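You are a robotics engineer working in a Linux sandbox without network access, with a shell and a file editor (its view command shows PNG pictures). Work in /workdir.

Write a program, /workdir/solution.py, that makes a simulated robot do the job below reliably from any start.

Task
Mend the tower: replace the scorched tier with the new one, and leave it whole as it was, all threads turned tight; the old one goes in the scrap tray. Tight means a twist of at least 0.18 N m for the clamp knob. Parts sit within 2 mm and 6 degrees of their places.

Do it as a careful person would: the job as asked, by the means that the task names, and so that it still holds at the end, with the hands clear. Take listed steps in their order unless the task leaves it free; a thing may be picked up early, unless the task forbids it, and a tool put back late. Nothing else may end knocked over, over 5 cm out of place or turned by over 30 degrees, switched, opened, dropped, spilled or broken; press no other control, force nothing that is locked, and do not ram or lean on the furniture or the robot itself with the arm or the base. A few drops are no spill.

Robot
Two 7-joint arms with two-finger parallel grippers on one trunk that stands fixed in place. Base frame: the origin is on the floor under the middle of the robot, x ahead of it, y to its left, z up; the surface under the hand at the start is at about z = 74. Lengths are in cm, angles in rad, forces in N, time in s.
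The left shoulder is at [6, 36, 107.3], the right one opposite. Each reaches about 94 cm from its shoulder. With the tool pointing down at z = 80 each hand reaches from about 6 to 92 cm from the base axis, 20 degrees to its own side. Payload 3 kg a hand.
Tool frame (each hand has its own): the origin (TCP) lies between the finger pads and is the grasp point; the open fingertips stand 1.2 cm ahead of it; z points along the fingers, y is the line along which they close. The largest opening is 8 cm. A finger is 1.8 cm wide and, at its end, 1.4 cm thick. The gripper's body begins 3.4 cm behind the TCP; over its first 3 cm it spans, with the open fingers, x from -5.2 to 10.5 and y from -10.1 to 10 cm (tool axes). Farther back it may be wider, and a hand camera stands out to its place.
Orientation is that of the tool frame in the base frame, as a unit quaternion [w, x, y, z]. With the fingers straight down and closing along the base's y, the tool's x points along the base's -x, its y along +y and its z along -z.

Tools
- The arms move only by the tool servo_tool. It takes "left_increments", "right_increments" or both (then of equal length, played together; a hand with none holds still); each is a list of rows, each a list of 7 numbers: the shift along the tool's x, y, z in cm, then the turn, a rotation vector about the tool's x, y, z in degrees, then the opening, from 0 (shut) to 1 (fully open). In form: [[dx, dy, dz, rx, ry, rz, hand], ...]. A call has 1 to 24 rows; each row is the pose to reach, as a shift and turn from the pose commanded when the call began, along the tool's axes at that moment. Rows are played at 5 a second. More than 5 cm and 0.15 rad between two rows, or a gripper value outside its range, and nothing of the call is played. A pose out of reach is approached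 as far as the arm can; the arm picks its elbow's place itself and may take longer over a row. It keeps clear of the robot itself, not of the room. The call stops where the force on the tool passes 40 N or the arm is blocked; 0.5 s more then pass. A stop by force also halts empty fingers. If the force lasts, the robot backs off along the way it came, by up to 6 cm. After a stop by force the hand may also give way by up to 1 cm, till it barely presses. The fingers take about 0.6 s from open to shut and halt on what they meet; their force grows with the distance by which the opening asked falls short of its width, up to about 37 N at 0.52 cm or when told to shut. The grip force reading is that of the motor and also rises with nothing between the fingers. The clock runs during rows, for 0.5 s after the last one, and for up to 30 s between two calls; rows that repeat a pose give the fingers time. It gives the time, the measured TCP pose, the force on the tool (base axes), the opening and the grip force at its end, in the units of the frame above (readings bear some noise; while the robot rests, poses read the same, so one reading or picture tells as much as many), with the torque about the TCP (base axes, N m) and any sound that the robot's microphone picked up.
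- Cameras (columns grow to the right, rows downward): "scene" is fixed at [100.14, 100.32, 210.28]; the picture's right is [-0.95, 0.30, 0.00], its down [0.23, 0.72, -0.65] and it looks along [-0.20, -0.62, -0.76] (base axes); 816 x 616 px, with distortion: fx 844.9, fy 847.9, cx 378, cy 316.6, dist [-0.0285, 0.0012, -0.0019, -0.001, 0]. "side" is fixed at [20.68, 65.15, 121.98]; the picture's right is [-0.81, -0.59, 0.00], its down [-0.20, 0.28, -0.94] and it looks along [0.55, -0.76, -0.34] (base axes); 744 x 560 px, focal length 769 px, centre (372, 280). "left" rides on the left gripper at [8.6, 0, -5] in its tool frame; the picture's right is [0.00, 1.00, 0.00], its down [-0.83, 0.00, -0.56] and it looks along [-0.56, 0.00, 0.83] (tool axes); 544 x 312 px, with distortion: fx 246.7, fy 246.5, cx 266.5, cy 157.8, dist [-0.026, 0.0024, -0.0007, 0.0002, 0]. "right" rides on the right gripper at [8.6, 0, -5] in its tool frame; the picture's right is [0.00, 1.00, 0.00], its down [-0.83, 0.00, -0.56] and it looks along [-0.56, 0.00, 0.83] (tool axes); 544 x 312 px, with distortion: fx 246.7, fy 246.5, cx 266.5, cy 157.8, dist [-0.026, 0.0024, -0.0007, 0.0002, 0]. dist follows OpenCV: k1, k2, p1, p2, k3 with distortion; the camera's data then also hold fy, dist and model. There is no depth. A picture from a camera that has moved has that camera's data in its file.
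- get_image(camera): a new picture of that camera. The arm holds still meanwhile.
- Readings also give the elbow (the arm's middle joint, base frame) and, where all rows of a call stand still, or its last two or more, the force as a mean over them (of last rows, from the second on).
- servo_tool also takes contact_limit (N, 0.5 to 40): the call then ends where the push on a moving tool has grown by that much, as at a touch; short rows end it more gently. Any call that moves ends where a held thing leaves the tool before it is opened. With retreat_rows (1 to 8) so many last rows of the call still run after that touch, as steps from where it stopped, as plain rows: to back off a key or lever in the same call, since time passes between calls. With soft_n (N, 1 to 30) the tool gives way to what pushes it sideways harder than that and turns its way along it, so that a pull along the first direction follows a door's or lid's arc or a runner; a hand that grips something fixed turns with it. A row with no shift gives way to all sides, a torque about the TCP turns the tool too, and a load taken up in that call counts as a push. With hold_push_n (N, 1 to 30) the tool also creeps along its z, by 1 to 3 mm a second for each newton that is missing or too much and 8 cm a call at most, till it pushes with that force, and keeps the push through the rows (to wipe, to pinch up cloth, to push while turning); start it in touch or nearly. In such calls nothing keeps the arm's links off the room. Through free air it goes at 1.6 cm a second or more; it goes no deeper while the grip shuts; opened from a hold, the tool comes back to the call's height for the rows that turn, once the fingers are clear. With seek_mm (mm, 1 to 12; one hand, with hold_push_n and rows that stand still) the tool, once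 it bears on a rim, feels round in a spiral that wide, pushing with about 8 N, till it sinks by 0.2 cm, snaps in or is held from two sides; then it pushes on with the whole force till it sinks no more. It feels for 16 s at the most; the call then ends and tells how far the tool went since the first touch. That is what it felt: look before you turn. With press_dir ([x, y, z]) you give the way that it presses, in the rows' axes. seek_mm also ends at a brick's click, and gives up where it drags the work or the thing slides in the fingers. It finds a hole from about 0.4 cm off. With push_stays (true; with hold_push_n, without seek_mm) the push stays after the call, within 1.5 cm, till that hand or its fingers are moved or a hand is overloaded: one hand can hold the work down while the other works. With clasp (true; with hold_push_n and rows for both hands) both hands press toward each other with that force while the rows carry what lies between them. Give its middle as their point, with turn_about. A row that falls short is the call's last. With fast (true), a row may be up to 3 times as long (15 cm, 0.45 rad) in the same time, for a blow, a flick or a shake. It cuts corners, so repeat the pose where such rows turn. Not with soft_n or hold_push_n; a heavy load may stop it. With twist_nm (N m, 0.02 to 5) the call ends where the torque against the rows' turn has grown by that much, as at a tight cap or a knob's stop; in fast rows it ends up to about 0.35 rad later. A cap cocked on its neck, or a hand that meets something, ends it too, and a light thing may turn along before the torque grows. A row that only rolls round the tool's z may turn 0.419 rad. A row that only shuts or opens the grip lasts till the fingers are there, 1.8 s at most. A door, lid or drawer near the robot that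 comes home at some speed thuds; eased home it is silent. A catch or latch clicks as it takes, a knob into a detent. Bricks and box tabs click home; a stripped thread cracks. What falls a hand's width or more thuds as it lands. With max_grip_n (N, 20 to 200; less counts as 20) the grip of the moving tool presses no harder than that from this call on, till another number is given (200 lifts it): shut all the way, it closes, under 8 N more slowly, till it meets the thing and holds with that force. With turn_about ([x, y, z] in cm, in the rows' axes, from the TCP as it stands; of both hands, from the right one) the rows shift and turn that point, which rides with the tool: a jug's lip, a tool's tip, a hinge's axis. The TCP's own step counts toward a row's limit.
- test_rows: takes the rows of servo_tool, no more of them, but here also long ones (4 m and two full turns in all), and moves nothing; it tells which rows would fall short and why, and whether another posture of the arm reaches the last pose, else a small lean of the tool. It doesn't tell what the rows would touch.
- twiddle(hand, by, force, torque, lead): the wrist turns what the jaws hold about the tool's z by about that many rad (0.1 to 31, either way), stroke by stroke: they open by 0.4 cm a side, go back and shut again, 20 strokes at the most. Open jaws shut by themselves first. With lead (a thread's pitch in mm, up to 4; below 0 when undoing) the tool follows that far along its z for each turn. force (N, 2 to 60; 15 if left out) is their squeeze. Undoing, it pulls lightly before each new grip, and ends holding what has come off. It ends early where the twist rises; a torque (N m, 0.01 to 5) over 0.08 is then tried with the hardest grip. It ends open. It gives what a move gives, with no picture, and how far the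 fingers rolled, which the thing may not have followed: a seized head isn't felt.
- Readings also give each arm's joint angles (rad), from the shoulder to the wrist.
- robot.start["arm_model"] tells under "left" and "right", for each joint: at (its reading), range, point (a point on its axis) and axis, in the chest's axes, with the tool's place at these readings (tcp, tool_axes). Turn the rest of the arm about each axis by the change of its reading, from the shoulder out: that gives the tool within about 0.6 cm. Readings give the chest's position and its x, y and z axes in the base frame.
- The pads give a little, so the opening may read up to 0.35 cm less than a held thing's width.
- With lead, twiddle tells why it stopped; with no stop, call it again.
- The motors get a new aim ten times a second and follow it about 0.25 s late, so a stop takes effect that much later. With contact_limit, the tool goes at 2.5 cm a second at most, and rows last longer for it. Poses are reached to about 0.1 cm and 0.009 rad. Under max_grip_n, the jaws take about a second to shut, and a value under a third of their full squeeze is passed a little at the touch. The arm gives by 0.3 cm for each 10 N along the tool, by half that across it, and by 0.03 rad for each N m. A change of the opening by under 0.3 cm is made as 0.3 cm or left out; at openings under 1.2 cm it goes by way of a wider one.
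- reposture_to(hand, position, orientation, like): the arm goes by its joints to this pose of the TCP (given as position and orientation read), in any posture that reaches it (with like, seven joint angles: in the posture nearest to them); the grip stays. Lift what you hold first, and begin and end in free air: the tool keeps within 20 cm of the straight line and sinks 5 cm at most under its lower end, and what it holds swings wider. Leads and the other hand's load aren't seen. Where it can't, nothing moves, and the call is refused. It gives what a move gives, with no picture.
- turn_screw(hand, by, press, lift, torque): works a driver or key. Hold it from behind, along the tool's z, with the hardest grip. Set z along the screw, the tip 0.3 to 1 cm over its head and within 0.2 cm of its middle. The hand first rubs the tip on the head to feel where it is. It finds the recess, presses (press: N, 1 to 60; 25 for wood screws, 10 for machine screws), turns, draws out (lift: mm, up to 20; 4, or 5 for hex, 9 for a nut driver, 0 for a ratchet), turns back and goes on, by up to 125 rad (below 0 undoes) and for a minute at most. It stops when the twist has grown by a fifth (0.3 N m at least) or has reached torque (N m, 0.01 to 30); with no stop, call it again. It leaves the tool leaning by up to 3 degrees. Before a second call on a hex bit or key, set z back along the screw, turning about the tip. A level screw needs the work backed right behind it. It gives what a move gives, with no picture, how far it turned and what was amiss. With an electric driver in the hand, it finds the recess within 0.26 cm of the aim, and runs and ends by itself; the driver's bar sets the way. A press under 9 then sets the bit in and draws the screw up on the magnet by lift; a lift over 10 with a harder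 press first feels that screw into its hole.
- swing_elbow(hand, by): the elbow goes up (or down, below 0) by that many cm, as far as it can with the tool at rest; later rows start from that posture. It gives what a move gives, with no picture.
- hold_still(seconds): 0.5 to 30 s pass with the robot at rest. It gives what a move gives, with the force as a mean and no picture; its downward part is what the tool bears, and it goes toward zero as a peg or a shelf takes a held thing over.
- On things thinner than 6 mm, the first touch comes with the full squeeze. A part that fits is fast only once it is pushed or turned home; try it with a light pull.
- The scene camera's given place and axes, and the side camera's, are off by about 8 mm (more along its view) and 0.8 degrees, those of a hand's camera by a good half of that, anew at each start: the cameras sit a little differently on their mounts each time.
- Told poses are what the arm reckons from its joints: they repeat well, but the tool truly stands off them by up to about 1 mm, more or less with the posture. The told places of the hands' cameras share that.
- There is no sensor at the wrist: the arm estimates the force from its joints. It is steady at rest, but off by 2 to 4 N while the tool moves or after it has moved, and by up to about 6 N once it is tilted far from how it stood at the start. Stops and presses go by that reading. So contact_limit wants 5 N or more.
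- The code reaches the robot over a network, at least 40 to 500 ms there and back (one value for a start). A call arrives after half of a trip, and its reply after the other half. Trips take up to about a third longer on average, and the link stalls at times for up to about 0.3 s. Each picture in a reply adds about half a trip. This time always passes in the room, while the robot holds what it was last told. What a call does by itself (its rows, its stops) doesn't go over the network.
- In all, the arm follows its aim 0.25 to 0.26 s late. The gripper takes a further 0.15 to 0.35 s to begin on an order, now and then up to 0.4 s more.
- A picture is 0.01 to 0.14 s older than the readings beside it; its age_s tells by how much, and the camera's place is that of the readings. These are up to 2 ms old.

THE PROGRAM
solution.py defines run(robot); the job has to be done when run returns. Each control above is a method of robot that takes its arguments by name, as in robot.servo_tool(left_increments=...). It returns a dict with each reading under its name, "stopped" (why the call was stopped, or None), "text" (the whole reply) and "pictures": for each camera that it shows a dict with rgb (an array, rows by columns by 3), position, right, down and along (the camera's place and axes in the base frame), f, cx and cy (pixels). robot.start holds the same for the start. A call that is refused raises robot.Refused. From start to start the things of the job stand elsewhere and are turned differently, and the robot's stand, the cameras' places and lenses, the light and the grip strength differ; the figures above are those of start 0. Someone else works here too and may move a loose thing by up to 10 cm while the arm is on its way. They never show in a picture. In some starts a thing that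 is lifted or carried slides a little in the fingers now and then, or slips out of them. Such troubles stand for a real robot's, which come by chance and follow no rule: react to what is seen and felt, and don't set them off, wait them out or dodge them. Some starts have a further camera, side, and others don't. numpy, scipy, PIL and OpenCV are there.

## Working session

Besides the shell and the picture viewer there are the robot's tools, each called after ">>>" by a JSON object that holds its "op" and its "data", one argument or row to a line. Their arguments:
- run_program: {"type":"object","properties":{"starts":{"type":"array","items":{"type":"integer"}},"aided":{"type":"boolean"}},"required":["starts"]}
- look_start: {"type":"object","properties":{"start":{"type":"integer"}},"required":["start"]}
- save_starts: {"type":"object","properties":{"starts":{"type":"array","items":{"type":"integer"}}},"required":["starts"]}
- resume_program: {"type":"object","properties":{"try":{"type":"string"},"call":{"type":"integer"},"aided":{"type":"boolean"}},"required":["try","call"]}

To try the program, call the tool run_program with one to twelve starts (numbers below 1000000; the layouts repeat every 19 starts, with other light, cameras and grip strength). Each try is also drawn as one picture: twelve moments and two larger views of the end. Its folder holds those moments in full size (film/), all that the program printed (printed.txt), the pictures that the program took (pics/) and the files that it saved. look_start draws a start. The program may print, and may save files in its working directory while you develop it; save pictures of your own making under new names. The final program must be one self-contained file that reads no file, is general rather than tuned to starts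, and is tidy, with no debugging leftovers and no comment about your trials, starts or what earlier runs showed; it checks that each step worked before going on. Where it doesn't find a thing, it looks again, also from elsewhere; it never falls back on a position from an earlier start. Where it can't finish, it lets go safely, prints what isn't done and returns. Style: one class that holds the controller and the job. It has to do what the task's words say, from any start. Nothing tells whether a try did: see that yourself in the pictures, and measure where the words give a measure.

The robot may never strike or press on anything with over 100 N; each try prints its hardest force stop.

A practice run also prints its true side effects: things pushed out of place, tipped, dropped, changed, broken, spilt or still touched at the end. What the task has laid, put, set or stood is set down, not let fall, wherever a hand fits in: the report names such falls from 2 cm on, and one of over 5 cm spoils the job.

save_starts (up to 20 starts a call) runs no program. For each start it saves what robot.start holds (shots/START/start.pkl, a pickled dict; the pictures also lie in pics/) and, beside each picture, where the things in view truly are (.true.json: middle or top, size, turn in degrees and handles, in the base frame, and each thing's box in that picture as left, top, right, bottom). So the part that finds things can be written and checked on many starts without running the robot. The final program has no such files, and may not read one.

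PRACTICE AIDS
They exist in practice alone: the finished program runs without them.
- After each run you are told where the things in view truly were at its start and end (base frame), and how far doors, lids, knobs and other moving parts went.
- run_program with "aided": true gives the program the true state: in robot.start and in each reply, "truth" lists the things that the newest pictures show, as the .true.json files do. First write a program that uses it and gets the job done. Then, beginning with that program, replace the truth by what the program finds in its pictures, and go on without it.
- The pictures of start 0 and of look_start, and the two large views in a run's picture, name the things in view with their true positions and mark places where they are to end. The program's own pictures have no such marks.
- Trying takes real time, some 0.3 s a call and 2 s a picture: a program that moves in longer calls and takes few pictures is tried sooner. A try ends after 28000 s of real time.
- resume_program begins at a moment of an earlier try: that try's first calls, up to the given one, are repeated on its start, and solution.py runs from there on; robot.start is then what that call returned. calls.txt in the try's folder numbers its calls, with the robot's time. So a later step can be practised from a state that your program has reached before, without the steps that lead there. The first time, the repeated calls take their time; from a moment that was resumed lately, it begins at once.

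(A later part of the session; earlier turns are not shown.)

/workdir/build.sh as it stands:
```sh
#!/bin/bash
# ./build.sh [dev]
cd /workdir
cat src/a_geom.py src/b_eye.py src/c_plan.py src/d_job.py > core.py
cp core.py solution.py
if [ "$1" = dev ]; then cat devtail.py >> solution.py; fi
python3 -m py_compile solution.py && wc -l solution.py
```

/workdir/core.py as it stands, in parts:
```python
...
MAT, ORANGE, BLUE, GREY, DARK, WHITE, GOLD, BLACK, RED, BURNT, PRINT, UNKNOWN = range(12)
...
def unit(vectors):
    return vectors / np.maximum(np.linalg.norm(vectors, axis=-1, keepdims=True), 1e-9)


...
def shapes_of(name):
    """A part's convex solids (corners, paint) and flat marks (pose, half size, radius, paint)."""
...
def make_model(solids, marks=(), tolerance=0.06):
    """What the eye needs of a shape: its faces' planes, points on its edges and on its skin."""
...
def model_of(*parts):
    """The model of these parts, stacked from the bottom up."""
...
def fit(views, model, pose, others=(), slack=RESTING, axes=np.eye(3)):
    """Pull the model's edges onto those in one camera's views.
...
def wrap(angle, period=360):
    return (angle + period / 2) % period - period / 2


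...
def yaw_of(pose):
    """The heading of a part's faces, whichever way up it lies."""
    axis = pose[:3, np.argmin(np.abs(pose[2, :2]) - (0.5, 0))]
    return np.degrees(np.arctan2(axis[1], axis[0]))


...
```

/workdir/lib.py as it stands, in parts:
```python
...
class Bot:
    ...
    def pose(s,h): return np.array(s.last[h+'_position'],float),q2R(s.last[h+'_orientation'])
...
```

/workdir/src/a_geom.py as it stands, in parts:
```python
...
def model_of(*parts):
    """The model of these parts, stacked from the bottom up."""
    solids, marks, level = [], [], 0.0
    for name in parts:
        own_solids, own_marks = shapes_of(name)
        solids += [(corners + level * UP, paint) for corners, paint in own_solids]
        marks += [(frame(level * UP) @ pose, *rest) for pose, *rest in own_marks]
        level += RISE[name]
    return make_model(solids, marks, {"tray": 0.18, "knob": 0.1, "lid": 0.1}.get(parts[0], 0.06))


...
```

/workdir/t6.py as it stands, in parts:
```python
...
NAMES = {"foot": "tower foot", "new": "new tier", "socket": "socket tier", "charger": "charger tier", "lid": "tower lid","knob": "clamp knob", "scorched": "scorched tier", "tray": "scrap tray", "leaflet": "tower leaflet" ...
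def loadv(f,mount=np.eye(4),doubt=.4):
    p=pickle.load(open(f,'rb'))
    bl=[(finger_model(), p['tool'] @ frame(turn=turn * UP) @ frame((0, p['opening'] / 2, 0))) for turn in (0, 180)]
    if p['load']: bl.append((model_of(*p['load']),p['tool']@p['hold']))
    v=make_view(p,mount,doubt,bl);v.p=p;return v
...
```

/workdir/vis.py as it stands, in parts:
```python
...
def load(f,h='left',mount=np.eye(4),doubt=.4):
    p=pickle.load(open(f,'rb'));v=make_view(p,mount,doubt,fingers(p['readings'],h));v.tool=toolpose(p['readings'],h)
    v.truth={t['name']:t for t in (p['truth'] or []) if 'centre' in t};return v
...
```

View /workdir/v/a.png

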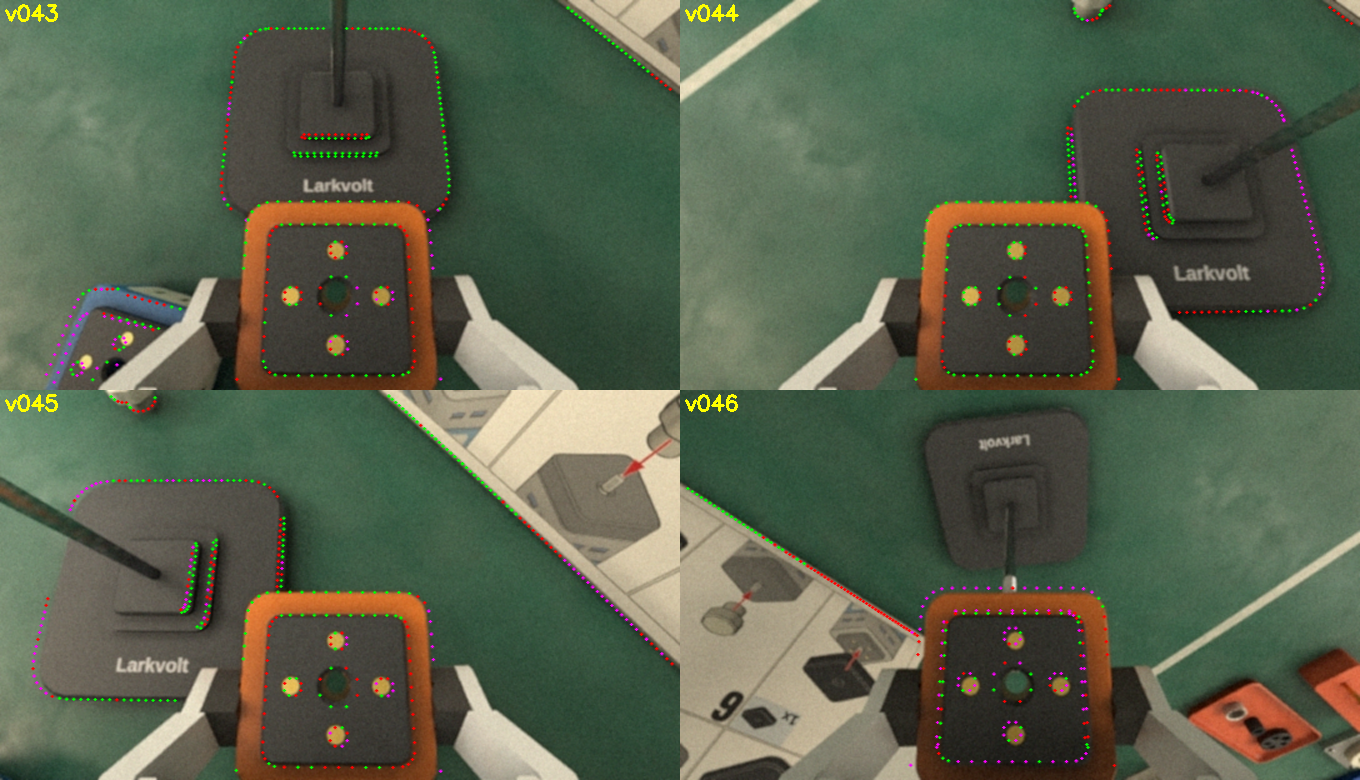

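```bash
cd /workdir; cat pv.py vis.py t6.py | head -120; grep -o "foot \[[^]]*\] y[-0-9]* n[0-9]* s[0-9.]*" runs/026_start91/log.txt | awk '{print $(NF-1), $NF}' | tr '\n' ';'
```

```text
"""pv.py out.png pkl... : pictures with the believed piles drawn"""
from t6 import *
def show(f,sc=2):
    p=pickle.load(open(f,'rb'));v=loadv(f,p['mount'],p['doubt'])
    im=cv2.resize(p['rgb'][...,::-1],None,fx=sc,fy=sc,interpolation=cv2.INTER_CUBIC)
    items=[(model_of(*q['parts']),q['pose']) for q in p['piles']];bl=v.blinds
    for k,(m,T) in enumerate(items+bl[2:]):
        v.blinds=bl if k<len(items) else bl[:2]
        P,N,pa=visible_edges(v,m,T,items[:k]+items[k+1:])
        if not len(P): continue
        px=project(v,apply(T,P));d,w=match_edges(v,px,N,pa,2)
        for q,dd,ww in zip(px,d,w):
            cv2.circle(im,tuple(int(x) for x in ((q+.5)*sc-.5)*16),16,(0,255,0) if abs(dd)<1 and ww>.15 else (0,0,255) if ww>.15 else (255,0,255),-1,cv2.LINE_AA,4)
    cv2.putText(im,f[-8:-4],(5,20),0,.7,(0,255,255),2)
    return im
if __name__=='__main__':
    fs=sys.argv[2:];ims=[show(f,2 if len(fs)<3 else 1.25 if len(fs)<9 else 1) for f in fs];c=1 if len(ims)<3 else 2 if len(ims)<9 else 3
    while len(ims)%c: ims.append(0*ims[0])
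    cv2.imwrite(sys.argv[1],np.vstack([np.hstack(ims[i:i+c]) for i in range(0,len(ims),c)]))
import pickle,time,sys
exec(open('/workdir/src/a_geom.py').read());exec(open('/workdir/src/b_eye.py').read())
from layouts import truth,start
np.set_printoptions(precision=2,suppress=True,linewidth=200)
FULL=('foot','scorched','socket','charger','lid','knob')
def tpose(t): return frame([*t['centre'][:2],t['foot_top_z'][0]],t['yaw']*UP)
def toolpose(r,h):
    T=frame(r[h+'_position']);q=r[h+'_orientation'];T[:3,:3]=Rotation.from_quat([*q[1:],q[0]]).as_matrix();return T
def fingers(r,h):
    T=toolpose(r,h);o=r[h+'_opening']/2
    return [(finger_model(),T@frame(turn=a*UP)@frame((0,o,0))) for a in(0,180)]
def load(f,h='left',mount=np.eye(4),doubt=.4):
    p=pickle.load(open(f,'rb'));v=make_view(p,mount,doubt,fingers(p['readings'],h));v.tool=toolpose(p['readings'],h)
    v.truth={t['name']:t for t in (p['truth'] or []) if 'centre' in t};return v
def draw(v,items,sc=3,crop=True,mount=np.eye(4)):
    v=SimpleNamespace(**{**vars(v),'pose':v.pose@mount})
    im=cv2.resize(v.rgb[...,::-1].astype(np.uint8),None,fx=sc,fy=sc,interpolation=cv2.INTER_CUBIC);allp=[]
    for k,(m,T) in enumerate(items):
        P,N,pa=visible_edges(v,m,T,items[:k]+items[k+1:])
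        if not len(P): continue
        px=project(v,apply(T,P));d,w=match_edges(v,px,N,pa,2);allp.append(px)
        for p,dd,ww in zip(px,d,w):
            c=(0,255,0) if abs(dd)<1 and ww>.15 else (0,0,255) if ww>.15 else (255,0,255)
            cv2.circle(im,tuple(int(x) for x in ((p+.5)*sc-.5)*16),16,c,-1,cv2.LINE_AA,4)
    if crop and allp:
        a=np.vstack(allp);lo=np.maximum(a.min(0)-10,0).astype(int)*sc;hi=(a.max(0)+10).astype(int)*sc;im=im[lo[1]:hi[1],lo[0]:hi[0]]
    return im
def yaw(T): return np.degrees(np.arctan2(T[1,0],T[0,0]))
def desc(T): return '%.2f %.2f %.2f y%.1f t%.1f'%(*T[:3,3],yaw(T),np.degrees(np.arccos(min(1,T[2,2]))))
from mont import mont
import pickle,sys,glob
exec(open('core.py').read())
from scipy.optimize import least_squares
np.set_printoptions(precision=2,suppress=True,linewidth=200)
NAMES = {"foot": "tower foot", "new": "new tier", "socket": "socket tier", "charger": "charger tier", "lid": "tower lid","knob": "clamp knob", "scorched": "scorched tier", "tray": "scrap tray", "leaflet": "tower leaflet"}
def loadv(f,mount=np.eye(4),doubt=.4):
    p=pickle.load(open(f,'rb'))
    bl=[(finger_model(), p['tool'] @ frame(turn=turn * UP) @ frame((0, p['opening'] / 2, 0))) for turn in (0, 180)]
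    if p['load']: bl.append((model_of(*p['load']),p['tool']@p['hold']))
    v=make_view(p,mount,doubt,bl);v.p=p;return v
def tp(p,parts):
    t=p['truth'][NAMES[parts[0]]]
    return frame(np.array(t['centre'])-model_of(parts[0]).centre*[0,0,1],t['yaw']*UP)
if __name__=='__main__':
  for n in range(3,30):
    v=loadv('runs/015_start8/v%03d.pkl'%n);p=v.p
    sc=[(model_of(*q['parts']),tp(p,q['parts']) if q['parts'][0]!='leaflet' else q['pose']) for q in p['piles']]
    for s in sc: s[1][2,3]=round(s[1][2,3]-.02,1) if s[1][2,3]>74.2 else 74
    for k,q in enumerate(p['piles']):
        if q['parts'][0] in('leaflet','tray','knob'): continue
        f=fit([v],*sc[k],sc[:k]+sc[k+1:],slack=(.03,.03,.01,.03,.03,.4),span=1.0)
        if f.count>150: print(n,stance_of(p['tool']).round(),q['parts'][0],len(q['parts']),f.count,'%.2f'%f.support,f.mount[:3,3],Rotation.from_matrix(f.mount[:3,:3]).as_rotvec(degrees=True))
n224 s0.86;n234 s0.88;n212 s0.83;n226 s0.71;n285 s0.85;n272 s0.89;n49 s0.82;n188 s0.82;n223 s0.83;n293 s0.86;n281 s0.77;n332 s0.85;n349 s0.83;n254 s0.80;n385 s0.75;n304 s0.65;n294 s0.61;n176 s0.74;n353 s0.74;n283 s0.73;n144 s0.87;n59 s0.95;n181 s0.83;n169 s0.83;n210 s0.84;n20 s1.00;n57 s0.82;n84 s0.83;n168 s0.70;n149 s0.64;n167 s0.63;n163 s0.64;n43 s0.65;n167 s0.71;n147 s0.72;n57 s0.77;n37 s0.76;n171 s0.71;n333 s0.88;n178 s0.80;n195 s0.72;n320 s0.71;n277 s0.88;n385 s0.80;n257 s0.89;n282 s0.82;n343 s0.90;n292 s0.88;n306 s0.78;n235 s0.87;n233 s0.73;n133 s0.80;n108 s0.80;n200 s0.79;n256 s0.84;n217 s0.66;n220 s0.75;n217 s0.72;n291 s0.79;n185 s0.82;
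```

```bash
cd /workdir; cat > fs.py <<'EOF'
"""support statistics of true fits per run and thing (offline)"""
import sys,glob
from t6 import *
from multiprocessing import Pool
def one(r):
    out=[]
    for f in sorted(glob.glob(r+'/v*.pkl')):
        p=pickle.load(open(f,'rb'))
        if p['doubt']>.1: continue
        tw=[q for q in p['piles'] if q['parts'][0]=='foot']
        if not tw or len(tw[0]['parts'])>2: continue
        v=loadv(f,p['mount'],p['doubt'])
        sc=[(model_of(*q['parts']),q['pose']) for q in p['piles'] if q is not tw[0]]
        g=fit([v],model_of(*tw[0]['parts']),tw[0]['pose'],sc)
        t=p['truth'].get('tower foot')
        if g.count>=90 and t: out.append((f,len(tw[0]['parts']),g.count,g.support,np.linalg.norm(g.pose[:2,3]-t['centre'][:2]),np.linalg.norm(v.pose[:3,3]-g.pose[:3,3])))
    return r,out
if __name__=='__main__':
    rs=sorted(sum([glob.glob('runs/'+a) for a in sys.argv[1:]],[]))
    res=Pool(2).map(one,rs)
    pickle.dump(res,open('v/fs.pkl','wb'))
    for r,o in res:
        for n in (1,2):
            s=np.array([x[3] for x in o if x[1]==n]);e=np.array([x[4] for x in o if x[1]==n])
            if len(s): print(r[5:],n,len(s),'min %.2f med %.2f max %.2f  err med %.2f max %.2f'%(s.min(),np.median(s),s.max(),np.median(e),e.max()),end=' | ')
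        print()
EOF
time python3 fs.py '023*' '024*' '025*' '026*'
```

```text
023_start20 1 4 min 0.60 med 0.70 max 0.80  err med 0.29 max 0.40 | 023_start20 2 9 min 0.86 med 0.91 max 0.99  err med 0.20 max 0.31 | 
023_start23 1 9 min 0.67 med 0.72 max 0.80  err med 0.34 max 0.40 | 023_start23 2 9 min 0.69 med 0.86 max 0.92  err med 0.28 max 0.32 | 
023_start31 1 4 min 0.64 med 0.71 max 0.94  err med 0.15 max 0.24 | 023_start31 2 9 min 0.59 med 0.80 max 0.97  err med 0.17 max 0.28 | 
023_start32 1 3 min 0.62 med 0.78 max 0.78  err med 0.17 max 0.18 | 023_start32 2 6 min 0.83 med 0.87 max 0.92  err med 0.20 max 0.24 | 
023_start40 1 6 min 0.64 med 0.71 max 0.81  err med 0.14 max 0.23 | 023_start40 2 9 min 0.61 med 0.82 max 0.91  err med 0.16 max 0.28 | 
023_start41 1 2 min 0.67 med 0.68 max 0.69  err med 0.06 max 0.07 | 023_start41 2 5 min 0.80 med 0.81 max 0.91  err med 0.13 max 0.41 | 
024_start43 1 7 min 0.64 med 0.75 max 0.87  err med 0.24 max 0.44 | 024_start43 2 26 min 0.72 med 0.86 max 0.99  err med 0.11 max 0.25 | 
024_start44 1 5 min 0.79 med 0.80 max 0.98  err med 0.16 max 0.19 | 024_start44 2 10 min 0.73 med 0.90 max 0.94  err med 0.24 max 0.28 | 
024_start45 1 4 min 0.67 med 0.75 max 0.94  err med 0.26 max 0.43 | 024_start45 2 10 min 0.60 med 0.81 max 0.89  err med 0.16 max 0.25 | 
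024_start47 1 4 min 0.81 med 0.82 max 0.84  err med 0.28 max 0.31 | 024_start47 2 4 min 0.88 med 0.92 max 0.95  err med 0.24 max 0.27 | 
024_start48 1 6 min 0.62 med 0.79 max 0.96  err med 0.28 max 0.34 | 024_start48 2 9 min 0.70 med 0.84 max 0.89  err med 0.09 max 0.16 | 
024_start49 1 15 min 0.56 med 0.72 max 0.94  err med 0.22 max 0.46 | 024_start49 2 9 min 0.75 med 0.85 max 0.93  err med 0.13 max 0.21 | 
024_start52 2 9 min 0.63 med 0.89 max 1.00  err med 0.12 max 0.22 | 
024_start54 1 11 min 0.71 med 0.78 max 1.00  err med 0.17 max 0.40 | 024_start54 2 9 min 0.72 med 0.87 max 0.90  err med 0.13 max 0.21 | 
025_start55 1 4 min 0.87 med 0.88 max 0.90  err med 0.25 max 0.31 | 025_start55 2 6 min 0.84 med 0.92 max 1.00  err med 0.28 max 0.39 | 
025_start56 1 3 min 0.75 med 0.80 max 0.84  err med 0.10 max 0.15 | 025_start56 2 6 min 0.73 med 0.85 max 0.96  err med 0.11 max 0.14 | 
025_start57 1 5 min 0.65 med 0.71 max 0.81  err med 0.17 max 0.46 | 025_start57 2 6 min 0.83 med 0.90 max 0.93  err med 0.21 max 0.33 | 
025_start58 1 4 min 0.78 med 0.84 max 0.85  err med 0.12 max 0.30 | 025_start58 2 9 min 0.76 med 0.84 max 0.89  err med 0.15 max 0.27 | 
025_start61 1 6 min 0.74 med 0.83 max 1.00  err med 0.26 max 0.35 | 025_start61 2 9 min 0.51 med 0.81 max 0.89  err med 0.11 max 0.30 | 
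025_start64 1 3 min 0.81 med 0.83 max 0.83  err med 0.16 max 0.24 | 025_start64 2 9 min 0.70 med 0.88 max 0.93  err med 0.25 max 0.27 | 
025_start65 1 6 min 0.64 med 0.79 max 0.94  err med 0.31 max 0.39 | 025_start65 2 9 min 0.80 med 0.85 max 0.96  err med 0.26 max 0.39 | 
025_start66 1 4 min 0.70 med 0.74 max 0.77  err med 0.17 max 0.24 | 025_start66 2 4 min 0.78 med 0.84 max 0.97  err med 0.13 max 0.23 | 
025_start69 1 5 min 0.73 med 0.91 max 0.98  err med 0.40 max 0.55 | 025_start69 2 9 min 0.70 med 0.75 max 0.88  err med 0.10 max 0.15 | 
025_start70 1 2 min 0.76 med 0.84 max 0.92  err med 0.13 max 0.20 | 025_start70 2 4 min 0.81 med 0.84 max 0.86  err med 0.08 max 0.14 | 
025_start72 1 4 min 0.72 med 0.85 max 0.87  err med 0.18 max 0.41 | 025_start72 2 9 min 0.67 med 0.84 max 0.89  err med 0.26 max 0.29 | 
025_start73 1 3 min 0.76 med 0.79 max 0.81  err med 0.38 max 0.40 | 025_start73 2 12 min 0.39 med 0.68 max 0.92  err med 0.16 max 0.18 | 
026_start108 1 3 min 0.72 med 0.72 max 0.88  err med 0.12 max 0.34 | 026_start108 2 4 min 0.75 med 0.77 max 0.84  err med 0.15 max 0.16 | 
026_start80 1 3 min 0.71 med 0.78 max 0.82  err med 0.17 max 0.17 | 026_start80 2 9 min 0.68 med 0.82 max 0.89  err med 0.14 max 0.20 | 
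026_start88 1 4 min 0.65 med 0.84 max 1.00  err med 0.27 max 0.31 | 026_start88 2 9 min 0.72 med 0.80 max 0.89  err med 0.23 max 0.26 | 
026_start89 1 3 min 0.78 med 0.79 max 0.92  err med 0.07 max 0.13 | 026_start89 2 4 min 0.77 med 0.82 max 0.93  err med 0.19 max 0.24 | 
026_start91 1 9 min 0.63 med 0.71 max 0.87  err med 0.29 max 0.42 | 026_start91 2 9 min 0.61 med 0.74 max 0.88  err med 0.34 max 0.38 | 
026_start94 1 2 min 0.76 med 0.78 max 0.80  err med 0.39 max 0.40 | 026_start94 2 4 min 0.84 med 0.88 max 0.90  err med 0.37 max 0.38 | 
real	1m6.501s
user	2m7.857s
sys	0m2.982s
```

```bash
cd /workdir; cat > fs2.py <<'EOF'
import sys,glob
from t6 import *
import t6
from multiprocessing import Pool
res=pickle.load(open('v/fs.pkl','rb'))
files=[x[0] for r,o in res for x in o if x[1]==1]
def variants():
    s,m=shapes_of('foot')
    V={'base':make_model(s,m,.06),'tol.1':make_model(s,m,.1),'tol.15':make_model(s,m,.15)}
    s2=[s[0]]+[(c,UNKNOWN) for c,_ in s[1:]]
    V['plate.06']=make_model(s2,m,.06);V['plate.1']=make_model(s2,m,.1);V['plate.15']=make_model(s2,m,.15)
    return V
V=variants()
def one(f):
    p=pickle.load(open(f,'rb'));tw=[q for q in p['piles'] if q['parts'][0]=='foot']
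    v=loadv(f,p['mount'],p['doubt']);sc=[(model_of(*q['parts']),q['pose']) for q in p['piles'] if q is not tw[0]]
    t=p['truth']['tower foot'];out=[]
    for k,m in V.items():
        g=fit([v],m,tw[0]['pose'],sc)
        d=g.pose[:2,3]-t['centre'][:2];w=unit((g.pose[:3,3]-v.pose[:3,3])[:2])
        out.append((g.count,g.support,np.linalg.norm(d),d@w,abs(wrap(yaw_of(g.pose)-t['yaw'],90))))
    return out
if __name__=='__main__':
    R=np.array(Pool(2).map(one,files))
    for i,k in enumerate(V):
        print(k,'n',np.median(R[:,i,0]),'support',np.percentile(R[:,i,1],[0,5,25,50]),'err',np.percentile(R[:,i,2],[50,75,95,100]),'along %.2f'%R[:,i,3].mean(),'yaw',np.percentile(R[:,i,4],[50,100]))
    o=np.argsort(R[:,2,1])[:8];print([(files[k],R[k,2,1].round(2)) for k in o])
EOF
time python3 fs2.py
```

```text
base n 172.0 support [0.56 0.63 0.71 0.78] err [0.2  0.31 0.4  0.55] along 0.12 yaw [0.36 2.01]
tol.1 n 172.0 support [0.62 0.68 0.76 0.84] err [0.2  0.31 0.4  0.55] along 0.12 yaw [0.36 2.  ]
tol.15 n 172.0 support [0.73 0.76 0.85 0.91] err [0.2  0.31 0.4  0.55] along 0.12 yaw [0.35 1.86]
plate.06 n 111.0 support [0.46 0.59 0.75 0.86] err [0.24 0.35 0.47 0.6 ] along 0.16 yaw [0.35 1.61]
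plate.1 n 111.0 support [0.48 0.62 0.8  0.9 ] err [0.24 0.35 0.47 0.6 ] along 0.16 yaw [0.35 1.58]
plate.15 n 111.0 support [0.59 0.73 0.88 0.95] err [0.24 0.34 0.47 0.59] along 0.15 yaw [0.35 1.58]
[('runs/024_start48/v043.pkl', np.float64(0.73)), ('runs/024_start49/v059.pkl', np.float64(0.73)), ('runs/024_start49/v058.pkl', np.float64(0.74)), ('runs/023_start40/v041.pkl', np.float64(0.74)), ('runs/024_start45/v056.pkl', np.float64(0.74)), ('runs/024_start54/v045.pkl', np.float64(0.75)), ('runs/024_start43/v033.pkl', np.float64(0.75)), ('runs/024_start54/v046.pkl', np.float64(0.76))]
real	0m26.710s
user	0m50.039s
sys	0m0.802s
```

```bash
cd /workdir; python3 - <<'EOF'
import pickle
res=pickle.load(open('v/fs.pkl','rb'))
a=sorted([x for r,o in res for x in o if x[1]==2],key=lambda x:x[3])[:16]
for x in a: print(x[0],x[2],'%.2f %.2f %.1f'%x[3:])
import subprocess
subprocess.run(['python3','pv.py','v/a.png']+[x[0] for x in a[:6]])
EOF
```

```text
runs/025_start73/v024.pkl 247 0.39 0.18 27.0
runs/025_start73/v023.pkl 247 0.40 0.17 27.2
runs/025_start73/v025.pkl 219 0.48 0.17 27.1
runs/025_start61/v048.pkl 324 0.51 0.11 21.3
runs/023_start31/v052.pkl 225 0.59 0.28 25.7
runs/024_start45/v052.pkl 281 0.60 0.04 17.8
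runs/025_start61/v047.pkl 211 0.60 0.09 23.2
runs/026_start91/v024.pkl 294 0.61 0.35 22.2
runs/025_start61/v024.pkl 323 0.61 0.04 20.9
runs/023_start40/v024.pkl 355 0.61 0.27 22.4
runs/025_start73/v029.pkl 182 0.62 0.12 24.4
runs/024_start52/v044.pkl 369 0.63 0.12 22.8
runs/025_start73/v030.pkl 377 0.66 0.14 30.4
runs/025_start72/v024.pkl 374 0.67 0.13 21.9
runs/025_start73/v055.pkl 194 0.67 0.13 24.5
runs/026_start80/v026.pkl 322 0.68 0.12 21.2
```

View /workdir/v/a.png

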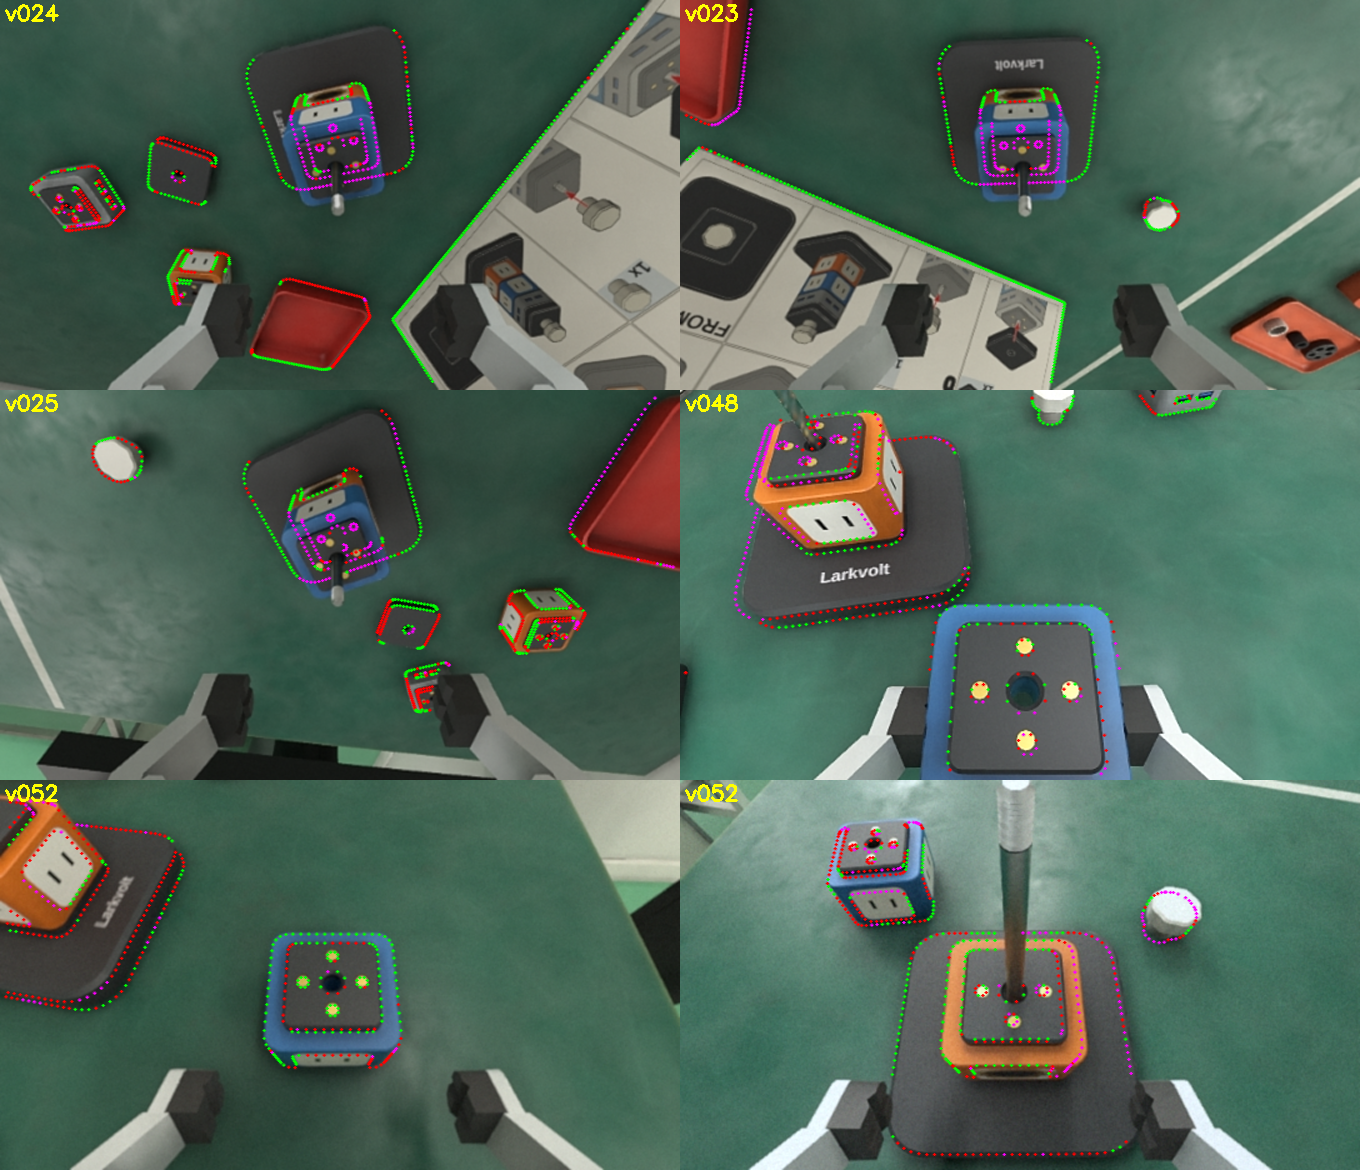

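```bash
cd /workdir; python3 - <<'EOF'
p='src/a_geom.py';s=open(p).read()
old='''    return make_model(solids, marks, {"tray": 0.18, "knob": 0.1, "lid": 0.1}.get(parts[0], 0.06))
'''
new='''    tolerances = {"tray": 0.18, "foot": 0.15 if len(parts) == 1 else 0.1, "knob": 0.1, "lid": 0.1}
    return make_model(solids, marks, tolerances.get(parts[0], 0.06))
'''
assert old in s
open(p,'w').write(s.replace(old,new))
EOF
./build.sh dev
cat > fs3.py <<'EOF'
"""support statistics of the fits per thing (offline), on views where truth agrees with belief"""
import sys,glob
from t6 import *
from multiprocessing import Pool
def one(r):
    out=[]
    for f in sorted(glob.glob(r+'/v*.pkl')):
        p=pickle.load(open(f,'rb'))
        if p['doubt']>.1 or p['missing']: continue
        v=loadv(f,p['mount'],p['doubt'])
        for q in p['piles']:
            t=p['truth'].get(NAMES[q['parts'][0]])
            if q['parts'][0]=='leaflet' or not t or np.linalg.norm(q['pose'][:2,3]-t['centre'][:2])>.7 or t['tilt']>3: continue
            dist=np.linalg.norm(v.pose[:3,3]-q['pose'][:3,3])
            if dist>32: continue
            sc=[(model_of(*o['parts']),o['pose']) for o in p['piles'] if o is not q]
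            g=fit([v],model_of(*q['parts']),q['pose'],sc)
            if g.count>=(20 if q['parts'][0]=='knob' else 50): out.append((f,q['parts'][0]+str(len(q['parts'])),g.count,g.support,np.linalg.norm(g.pose[:2,3]-t['centre'][:2]),dist))
    return r,out
if __name__=='__main__':
    rs=sorted(sum([glob.glob('runs/'+a) for a in sys.argv[1:]],[]))
    res=Pool(2).map(one,rs)
    pickle.dump(res,open('v/fs3.pkl','wb'))
    for k in sorted({x[1] for r,o in res for x in o}):
        s=np.array([x[3:5] for r,o in res for x in o if x[1]==k])
        per=sorted((np.median([x[3] for x in o if x[1]==k]).round(2),r[9:]) for r,o in res if sum(x[1]==k for x in o)>2)
        print(k,len(s),'support',np.percentile(s[:,0],[0,2,10,50]),'err',np.percentile(s[:,1],[50,95,100]),'worst runs',[(float(a),b) for a,b in per[:3]])
EOF
time python3 fs3.py '023*' '025*' '026*'
```

```text
1718 solution.py
charger1 201 support [0.59 0.66 0.74 0.89] err [0.14 0.34 0.44] worst runs [(0.76, 'start61'), (0.76, 'start72'), (0.83, 'start23')]
foot1 94 support [0.67 0.7  0.81 0.93] err [0.18 0.39 0.55] worst runs [(0.78, 'start57'), (0.83, 'start40'), (0.84, 'start56')]
foot2 174 support [0.62 0.67 0.77 0.92] err [0.19 0.37 0.41] worst runs [(0.74, 'start73'), (0.8, 'start91'), (0.82, 'start31')]
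foot3 181 support [0.56 0.64 0.8  0.9 ] err [0.16 0.27 0.42] worst runs [(0.85, 'start88'), (0.86, 'start72'), (0.86, 'start73')]
foot4 186 support [0.53 0.66 0.81 0.9 ] err [0.14 0.26 0.45] worst runs [(0.86, 'start88'), (0.88, 'start20'), (0.88, 'start32')]
foot5 217 support [0.55 0.7  0.79 0.9 ] err [0.13 0.25 0.43] worst runs [(0.84, 'start91'), (0.85, 'start58'), (0.87, 'start57')]
foot6 131 support [0.66 0.68 0.73 0.83] err [0.13 0.22 0.26] worst runs [(0.79, 'start41'), (0.8, 'start20'), (0.8, 'start23')]
knob1 335 support [0.32 0.65 0.89 0.97] err [0.17 0.41 0.57] worst runs [(0.92, 'start73'), (0.94, 'start56'), (0.95, 'start108')]
lid1 236 support [0.42 0.57 0.75 0.93] err [0.15 0.34 0.47] worst runs [(0.76, 'start66'), (0.77, 'start41'), (0.85, 'start94')]
new1 269 support [0.56 0.69 0.75 0.89] err [0.18 0.34 0.46] worst runs [(0.76, 'start69'), (0.8, 'start56'), (0.8, 'start64')]
scorched1 131 support [0.44 0.68 0.82 0.9 ] err [0.11 0.26 0.36] worst runs [(0.83, 'start69'), (0.84, 'start57'), (0.86, 'start31')]
socket1 199 support [0.54 0.6  0.69 0.86] err [0.17 0.37 0.49] worst runs [(0.78, 'start69'), (0.78, 'start72'), (0.78, 'start73')]
tray1 165 support [0.5  0.56 0.7  0.96] err [0.15 0.49 0.61] worst runs [(0.79, 'start69'), (0.8, 'start56'), (0.83, 'start32')]
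real	4m44.974s
user	9m18.018s
sys	0m5.512s
```

```bash
cd /workdir; ./build.sh; cat src/c_plan.py; awk 'length>120' solution.py | wc -l; grep -n "truth\|open(\|pickle\|import os" solution.py; python3 -m pyflakes solution.py 2>&1 | head
```

```text
1540 solution.py


CELL, MAP_CORNER, MAP_SHAPE = 0.5, np.array([-10.0, -70.0]), (280, 280)
SPOTS = box(np.arange(46.0, 82, 3), np.arange(-33.0, 34, 3), [TABLE])
HEADINGS = np.arange(0.0, 360, 15)
ELBOW_LIMIT, SKEW_LIMIT = -39.0, 1.0
# The range of pitches at which the hand clears the table, with the tool this high above it.
FLATTEST, STEEPEST, LOWEST = 36.0, 125.0, 1.8
# The outline of the open hand, its camera and the wrist, in the tool's frame.
HAND = np.vstack([box((-1, 1), (-5.5, 5.5), [1.3]), box([0], (-6.5, 6.5), [-1.8]), box([0], [0], [-3.4]),
                  box((-1.9, 1.9), np.linspace(-10, 10, 7), (-3.4, -7, -10.5)),
                  box([-5.2], (-1.6, 1.6), (-4.4, -8.2)), box([9.6], (-1.2, 1.2), [-4.9]),
                  box([11.2], (-1.2, 1.2), [-6.9]), box([6], [0], [-7]), box((-2, 2), [9], [-13]),
                  *(outline(4.6, 4.6, z)[::5] for z in (-11, -15, -19, -27)),
                  *(outline(4.6, 4.6, z)[2::5] for z in (-11, -15, -23))])


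def wrap(angle, period=360):
    return (angle + period / 2) % period - period / 2


def cheapest(costs):
    return np.unravel_index(costs.argmin(), costs.shape)


def yaw_of(pose):
    """The heading of a part's faces, whichever way up it lies."""
    axis = pose[:3, np.argmin(np.abs(pose[2, :2]) - (0.5, 0))]
    return np.degrees(np.arctan2(axis[1], axis[0]))


def toward(headings):
    return np.stack([np.cos(np.radians(headings)), np.sin(np.radians(headings)), 0 * headings], -1)


def tilt_of(pose, heading):
    """How far a part is tipped from upright toward the heading."""
    return np.degrees(np.arctan2(toward(heading) @ pose[:3, 2], pose[2, 2]))


def pose_of(stances):
    ahead, pitch = toward(stances[..., 3]), np.radians(stances[..., 4])
    x = ahead * np.sin(pitch)[..., None] + UP * np.cos(pitch)[..., None]
    z = ahead * np.cos(pitch)[..., None] - UP * np.sin(pitch)[..., None]
    poses = np.zeros((*pitch.shape, 4, 4))
    poses[..., :3, :], poses[..., 3, 3] = np.stack([x, np.cross(z, x), z, stances[..., :3]], -1), 1
    return poses


def stance_of(pose):
    angles = np.arctan2([pose[0, 1], -pose[2, 2]], [-pose[1, 1], pose[2, 0]])
    return np.r_[pose[:3, 3], np.degrees(angles)]


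def shifted(stances, back=0.0, up=0.0):
    """The stances drawn back along the fingers, and raised."""
    shift = up * UP - back * pose_of(stances)[..., :3, 2]
    return np.concatenate([stances[..., :3] + shift, stances[..., 3:]], -1)


def width_of(name):
    return 2.9 if name == "knob" else 5.37


def grasps_for(name, on_rod):
    """The grasps (pitch, height over the underside) that suit an upright part, with their drawbacks."""
    if name == "knob":
        return {(90, 2.0): 0.0, **({} if on_rod else {(105, 2.0): 2.0, (75, 2.0): 2.0})}
    if name in ("lid", "charger"):
        height = 1.5 if name == "lid" else 2.1
        return {(90, height): 0.0, (105, height + 0.15): 2.0, (75, height + 0.15): 2.0}
    return {(30, 2.7): 0.0, (40, 2.9): 1.0, **({} if on_rod else {(90, 2.7): 0.0, (110, 2.7): 0.5, (70, 2.7): 0.5})}


def grasp_stances(grasp, points, headings):
    """The stances that hold a part, standing at each point, from each heading."""
    pitch, height = grasp
    stances = np.zeros((len(points), len(headings), 5)) + (0, 0, height, 0, pitch)
    stances[..., :3] += points[:, None] - 1.0 * (pitch < 45) * toward(headings)
    stances[..., 3] = headings
    return stances


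def righting_grasps(name, pose):
    """Stances that hold a part however it lies, each with the tilt at which it can be set down and its drawback.

    As a last resort, a part that lies on its side is taken by its two ends, which can only move it.
    """
    model, headings, found = model_of(name), yaw_of(pose) + HEADINGS, []
    centre, corners = apply(pose, model.centre), apply(pose, model.corners)
    across = np.abs(toward(headings + 90) @ pose[:3, :3])
    askew = np.degrees(np.arcsin(across[:, 2]) if name == "knob" else np.arccos(across[:, :2].max(1).clip(0, 1)))
    levels = np.maximum((centre[2], corners[:, 2].max() - 0.8), corners[:, 2].min() + LOWEST)
    for k, tilt, share, level in product(np.flatnonzero(askew < askew.min() + 10), (0, 90, -90, 180),
                                         np.linspace(0, 1, 5), levels):
        swing = wrap(tilt - tilt_of(pose, headings[k]))
        if abs(swing) < 105:
            swing = np.clip(swing, FLATTEST - STEEPEST, STEEPEST - FLATTEST)
            pitch = FLATTEST - min(swing, 0) + share * (STEEPEST - FLATTEST - abs(swing))
            later_up = UP * np.cos(np.radians(swing)) - toward(headings[k]) * np.sin(np.radians(swing))
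            point = np.r_[centre[:2], level]
            point += max(LOWEST - ((point - corners) @ later_up).max(), 0) * later_up
            stance = np.r_[point, headings[k], pitch]
            depth = -apply(np.linalg.inv(pose_of(stance)), corners)[:, 2].min()
            drawback = abs(tilt) / 9 + askew[k] / 5 + abs(share - 0.5) + level - levels[0]
            found.append((shifted(stance, max(depth - 2.8, 0)), tilt, drawback))
    if abs(pose[2, 2]) < 0.6:
        top = np.degrees(np.arctan2(pose[1, 2], pose[0, 2]))
        found += [(np.r_[centre[:2], levels[0], top + turn, pitch], 90, 15 + abs(pitch - 90) / 20)
                  for turn, pitch in product((90, -90), (70, 90, 110))]
    return found


def posture(hand, poses):
    """How strained the arm is at these poses, its last joint's angle and points under its forearm."""
    along = poses[..., :3, 2]
    wrist = flange = poses[..., :3, 3] - 20.7 * along
    for _ in range(4):
        reach, out = np.linalg.norm(wrist - hand.shoulder, axis=-1), unit(wrist - hand.shoulder)
        bow = np.arccos(np.clip((reach ** 2 + 39.3 ** 2 - 32.7 ** 2) / (2 * 39.3 * reach), -1, 1)) + 0.21
        forearm = out * np.cos(bow)[..., None] + unit(out * out[..., 2:] - UP) * np.sin(bow)[..., None]
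        hinge = unit(np.cross(forearm, along))
        crank = np.cross(along, hinge)
        wrist = flange - 8.8 * crank
    bend = np.degrees(np.arccos(np.clip((forearm * along).sum(-1), -1, 1)))
    twist = np.degrees(np.arccos(np.clip((hinge * unit(np.cross(UP, out))).sum(-1), -1, 1)))
    roll = np.degrees(np.arctan2(-(crank * poses[..., :3, 1]).sum(-1), -(crank * poses[..., :3, 0]).sum(-1)))
    roll = wrap(hand.side * roll + 45) - 45
    other_arm = np.linalg.norm(wrist[..., :2] - hand.shoulder[:2] * (1, -1), axis=-1)
    excess = np.maximum([(reach - 63) / 8.7, (32 - reach) / 8, (bend - 110) / 45, (twist - 100) / 50,
                         (np.abs(roll + 45) - 125) / 32, (28 - other_arm) / 8], 0)
    strain = np.where(excess.max(0) > 1, np.inf, 4 * (excess ** 3).sum(0) + np.clip((32 - bend) / 6, 0, 3))
    arm = wrist[..., None, :] - np.array([[0], [0], [0], [10], [20]]) * forearm[..., None, :]
    return strain, roll, arm + np.array([[0, 0, -6.5], [5, 0, -4], [-5, 0, -4], [0, 0, -7], [0, 0, -8]])


def forward(hand, angles):
    """The tool's pose, and each joint's point and axis, at these joint angles."""
    pose, step, points, axes = np.eye(4), np.eye(4), [], []
    turns = Rotation.from_rotvec(hand.axes * (angles - hand.zero)[:, None]).as_matrix()
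    for point, axis, turn in zip(hand.points, hand.axes, turns):
        points.append(apply(pose, point))
        axes.append(pose[:3, :3] @ axis)
        step[:3] = np.c_[turn, point - turn @ point]
        pose = pose @ step
    return pose @ hand.tool, np.array(points), np.array(axes)


def solve(hand, start, goal, skew=None):
    """The joint angles that reach a pose close by, as the arm would choose them or with this third angle.

    Gives None where that takes a leap, a joint to its end, or the elbow far over or toward the wall.
    """
    angles, free, elbow = start.copy(), np.ones(7), None
    if skew is not None:
        angles[2], free[2] = skew, 0
    for _ in range(8):
        pose, points, axes = forward(hand, angles)
        miss = np.r_[(goal[:3, 3] - pose[:3, 3]) / 30, Rotation.from_matrix(goal[:3, :3] @ pose[:3, :3].T).as_rotvec()]
        elbow = points[3, 1] if elbow is None else elbow
        if np.abs(miss).max() < 0.003:
            room = [np.abs(hand.ranges - values[:, None]).min(1) for values in (start, angles)]
            sound = (np.abs(angles - start).max() < 0.5 and abs(angles[2]) < max(SKEW_LIMIT, abs(start[2]) + 0.02)
                     and points[3, 1] > min(ELBOW_LIMIT, elbow - 0.01)
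                     and ((angles > hand.ranges[:, 0]) & (angles < hand.ranges[:, 1])
                          & (room[1] > np.minimum(room[0] - 1e-3, 0.1))).all())
            return angles if sound else None
        slopes = np.c_[np.cross(axes, pose[:3, 3] - points) / 30, axes].T * free
        angles = angles + slopes.T @ np.linalg.solve(slopes @ slopes.T + 3e-4 * np.eye(6), miss)
    return None


def reposed(hand, angles, skew):
    """Joint angles for the same pose with the third near this skew, as far as the tool stays put on the way."""
    start, pose = angles, forward(hand, angles)[0]
    for third in np.linspace(angles[2], skew, 5)[1:]:
        better = solve(hand, angles, pose, third)
        if better is None or np.abs(forward(hand, (start + better) / 2)[0] - pose).max() > 0.7:
            break
        angles = better
    return angles


def legs(hand, stances, free=True):
    """The stances in legs, each with the posture to take up first; none if the arm cannot follow them.

    In free air the elbow is set right whenever it has strayed, or would come to be in the way.
    """
    angles, found = hand.angles, [(None, [])]
    for pose, stance in zip(pose_of(stances), stances):
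        skews = (None,) if not free else (0, None, 0.4, -0.4) if abs(angles[2]) > 0.4 else (None, 0, 0.4, -0.4)
        for skew in skews:
            before = angles if skew is None else reposed(hand, angles, skew)
            if (skew is None or abs(before[2] - angles[2]) > 0.15) and (after := solve(hand, before, pose)) is not None:
                break
        else:
            return []
        if skew is not None:
            found.append((before, []))
        found[-1][1].append(stance)
        angles = after
    return found


def middle_heading(hand, points, pitch=90):
    """The heading in the middle of those that the wrist can turn through at these points."""
    way = points[..., :2] - hand.shoulder[:2]
    return np.degrees(np.arctan2(way[..., 1], way[..., 0])) + 180 - hand.side * 0.75 * (min(pitch, 90) - 30)


def cells_of(points):
    return np.clip(((points[..., :2] - MAP_CORNER) / CELL).round().astype(np.int32), 0, np.array(MAP_SHAPE) - 1)


def terrain(things, margin):
    """A map of how high things reach on the table, each grown by the margin."""
    heights = np.full(MAP_SHAPE, TABLE, np.float32)
    for thing in things:
        for corners in thing.model.pieces if thing.name != "leaflet" else ():
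            corners, layer = apply(thing.pose, corners), np.zeros(MAP_SHAPE, np.float32)
            rim, top = cv2.convexHull(cells_of(corners)[:, ::-1].copy()), corners[:, 2].max() + margin / 2
            cv2.fillConvexPoly(layer, rim, TABLE + TRAY_FLOOR if thing.name == "tray" else top)
            cv2.polylines(layer, [rim], True, top)
            heights = np.maximum(heights, layer)
    size = 2 * round(margin / CELL) + 1
    heights = cv2.dilate(heights, cv2.getStructuringElement(cv2.MORPH_ELLIPSE, (size, size)))
    cells = np.dstack([*np.indices(MAP_SHAPE) * CELL + MAP_CORNER[:, None, None], 0 * heights])
    for thing in things:
        if thing.name == "leaflet":
            x, y, _ = apply(np.linalg.inv(thing.pose), cells).transpose(2, 0, 1) + margin - 0.8
            heights = np.maximum(heights, TABLE + np.clip(1.86 * x, 0, 28) * (y > -22 - 3 * thing.error))
    # The work place ends at a wall on the right and at the neighbour's things on the left.
    return np.maximum(heights, np.select([cells[..., 1] < -47 + margin, cells[..., 1] > 48 - margin], [200, TABLE + 8]))


def hand_points(poses, extra=np.zeros((0, 3))):
    return np.r_[HAND, extra] @ poses[..., :3, :3].swapaxes(-1, -2) + poses[..., None, :3, 3]


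def ground(heights, points):
    cells = cells_of(points)
    return heights[cells[..., 0], cells[..., 1]]


def effort(hand, stances, maps, lift=0.0):
    """What speaks against coming in along the fingers to these stances, and lifting from there."""
    poses = pose_of(stances)
    cost, _, arm = posture(hand, poses)
    cost = np.maximum(cost, posture(hand, pose_of(shifted(stances, up=lift)))[0])
    good, crowding = np.isfinite(cost), 0.0
    points = np.concatenate([hand_points(poses[good]), arm[good]], -2)
    for back in (0, 3.5, 7, 10.5):
        swept = points - back * poses[good][:, None, :3, 2]
        for heights, weight in zip(maps, (40.0, 1.5, 0.3)):
            floor = ground(heights, swept)
            crowding = np.maximum(crowding, weight * np.minimum((floor - swept[..., 2]).max(-1), 4))
    cost[good] += np.where(crowding < 30, crowding, np.inf)
    return cost


def routes(hand, start, goal, heights, load_points):
    """Paths of stances from the start to the goal over the terrain, the best first."""
    found, carrying = [], len(load_points) > 0
    for winding, plumb, tuck in product((0, -360, 360), (0, 1, 2)[:1 if carrying else 3], (0, 9, -9)):
        change = goal - start
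        change[3] = wrap(change[3]) + winding
        if abs(change[3]) > 330:
            continue
        length = np.linalg.norm(change[:2]) + 0.3 * np.abs(change[3:]).sum() + 15 * plumb + abs(tuck)
        t = np.linspace(0, 1, int(length / 1.5) + 3)
        middle, path = np.clip(np.minimum(t, 1 - t) / 0.25, 0, 1), start + t[:, None] * change
        if plumb:
            path[:, 3] = start[3] + np.clip(0.5 + plumb * (t - 0.5), 0, 1) * change[3]
            path[:, 4] += middle * (90 - path[:, 4])
        path[:, :2] += tuck * middle[:, None] * unit(hand.shoulder[:2] - path[:, :2])
        if carrying:
            path[:, 2] = min(start[2], goal[2])
        points = hand_points(pose_of(path), load_points)
        run = np.r_[0, np.linalg.norm(np.diff(points[:, :, :2], axis=0), axis=2).max(1).cumsum()]
        floor = np.maximum(ground(heights, points), TABLE + 1.5)
        if not carrying:
            floor[np.minimum(run, run[-1] - run) > 6] += 2
            floor[np.minimum(run, run[-1] - run) > 9] = floor[np.minimum(run, run[-1] - run) > 9].clip(TABLE + 17)
        need = path[:, 2] + np.maximum((floor - points[..., 2]).max(1), 0)
        need[[0, -1]] = np.maximum(need[[0, -1]], (start[2], goal[2]))
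        path[:, 2] = (ndimage.maximum_filter1d(need, 3) - 1.2 * np.abs(run[:, None] - run)).max(1)
        path = np.vstack([start, path, start + change])
        strain = posture(hand, pose_of(path[2:-2]))[0]
        if path[:, 2].max() < 140:
            found.append((length + 5 * strain.clip(0, 40).max() + 100 * np.isinf(strain).mean(), path))
    return [path for _, path in sorted(found, key=lambda item: item[0])]


def resample(path, shift, turn):
    """Stances along the path, no more than shift cm and turn degrees apart, easing in and out."""
    steps = np.diff(path, axis=0)
    sizes = np.maximum(np.linalg.norm(steps[:, :3], axis=1) / shift, np.linalg.norm(steps[:, 3:], axis=1) / turn)
    marks = np.r_[0, np.cumsum(sizes + 1e-9)]
    paces = np.ones(int(marks[-1]) + 2) if marks[-1] > 2 else np.ones(int(np.ceil(marks[-1])))
    paces[[0, -1]] = 0.5
    stops = np.cumsum(paces) / paces.sum() * marks[-1]
    return np.stack([np.interp(stops, marks, column) for column in path.T], -1)
0
python3.13: No module named pyflakes
```

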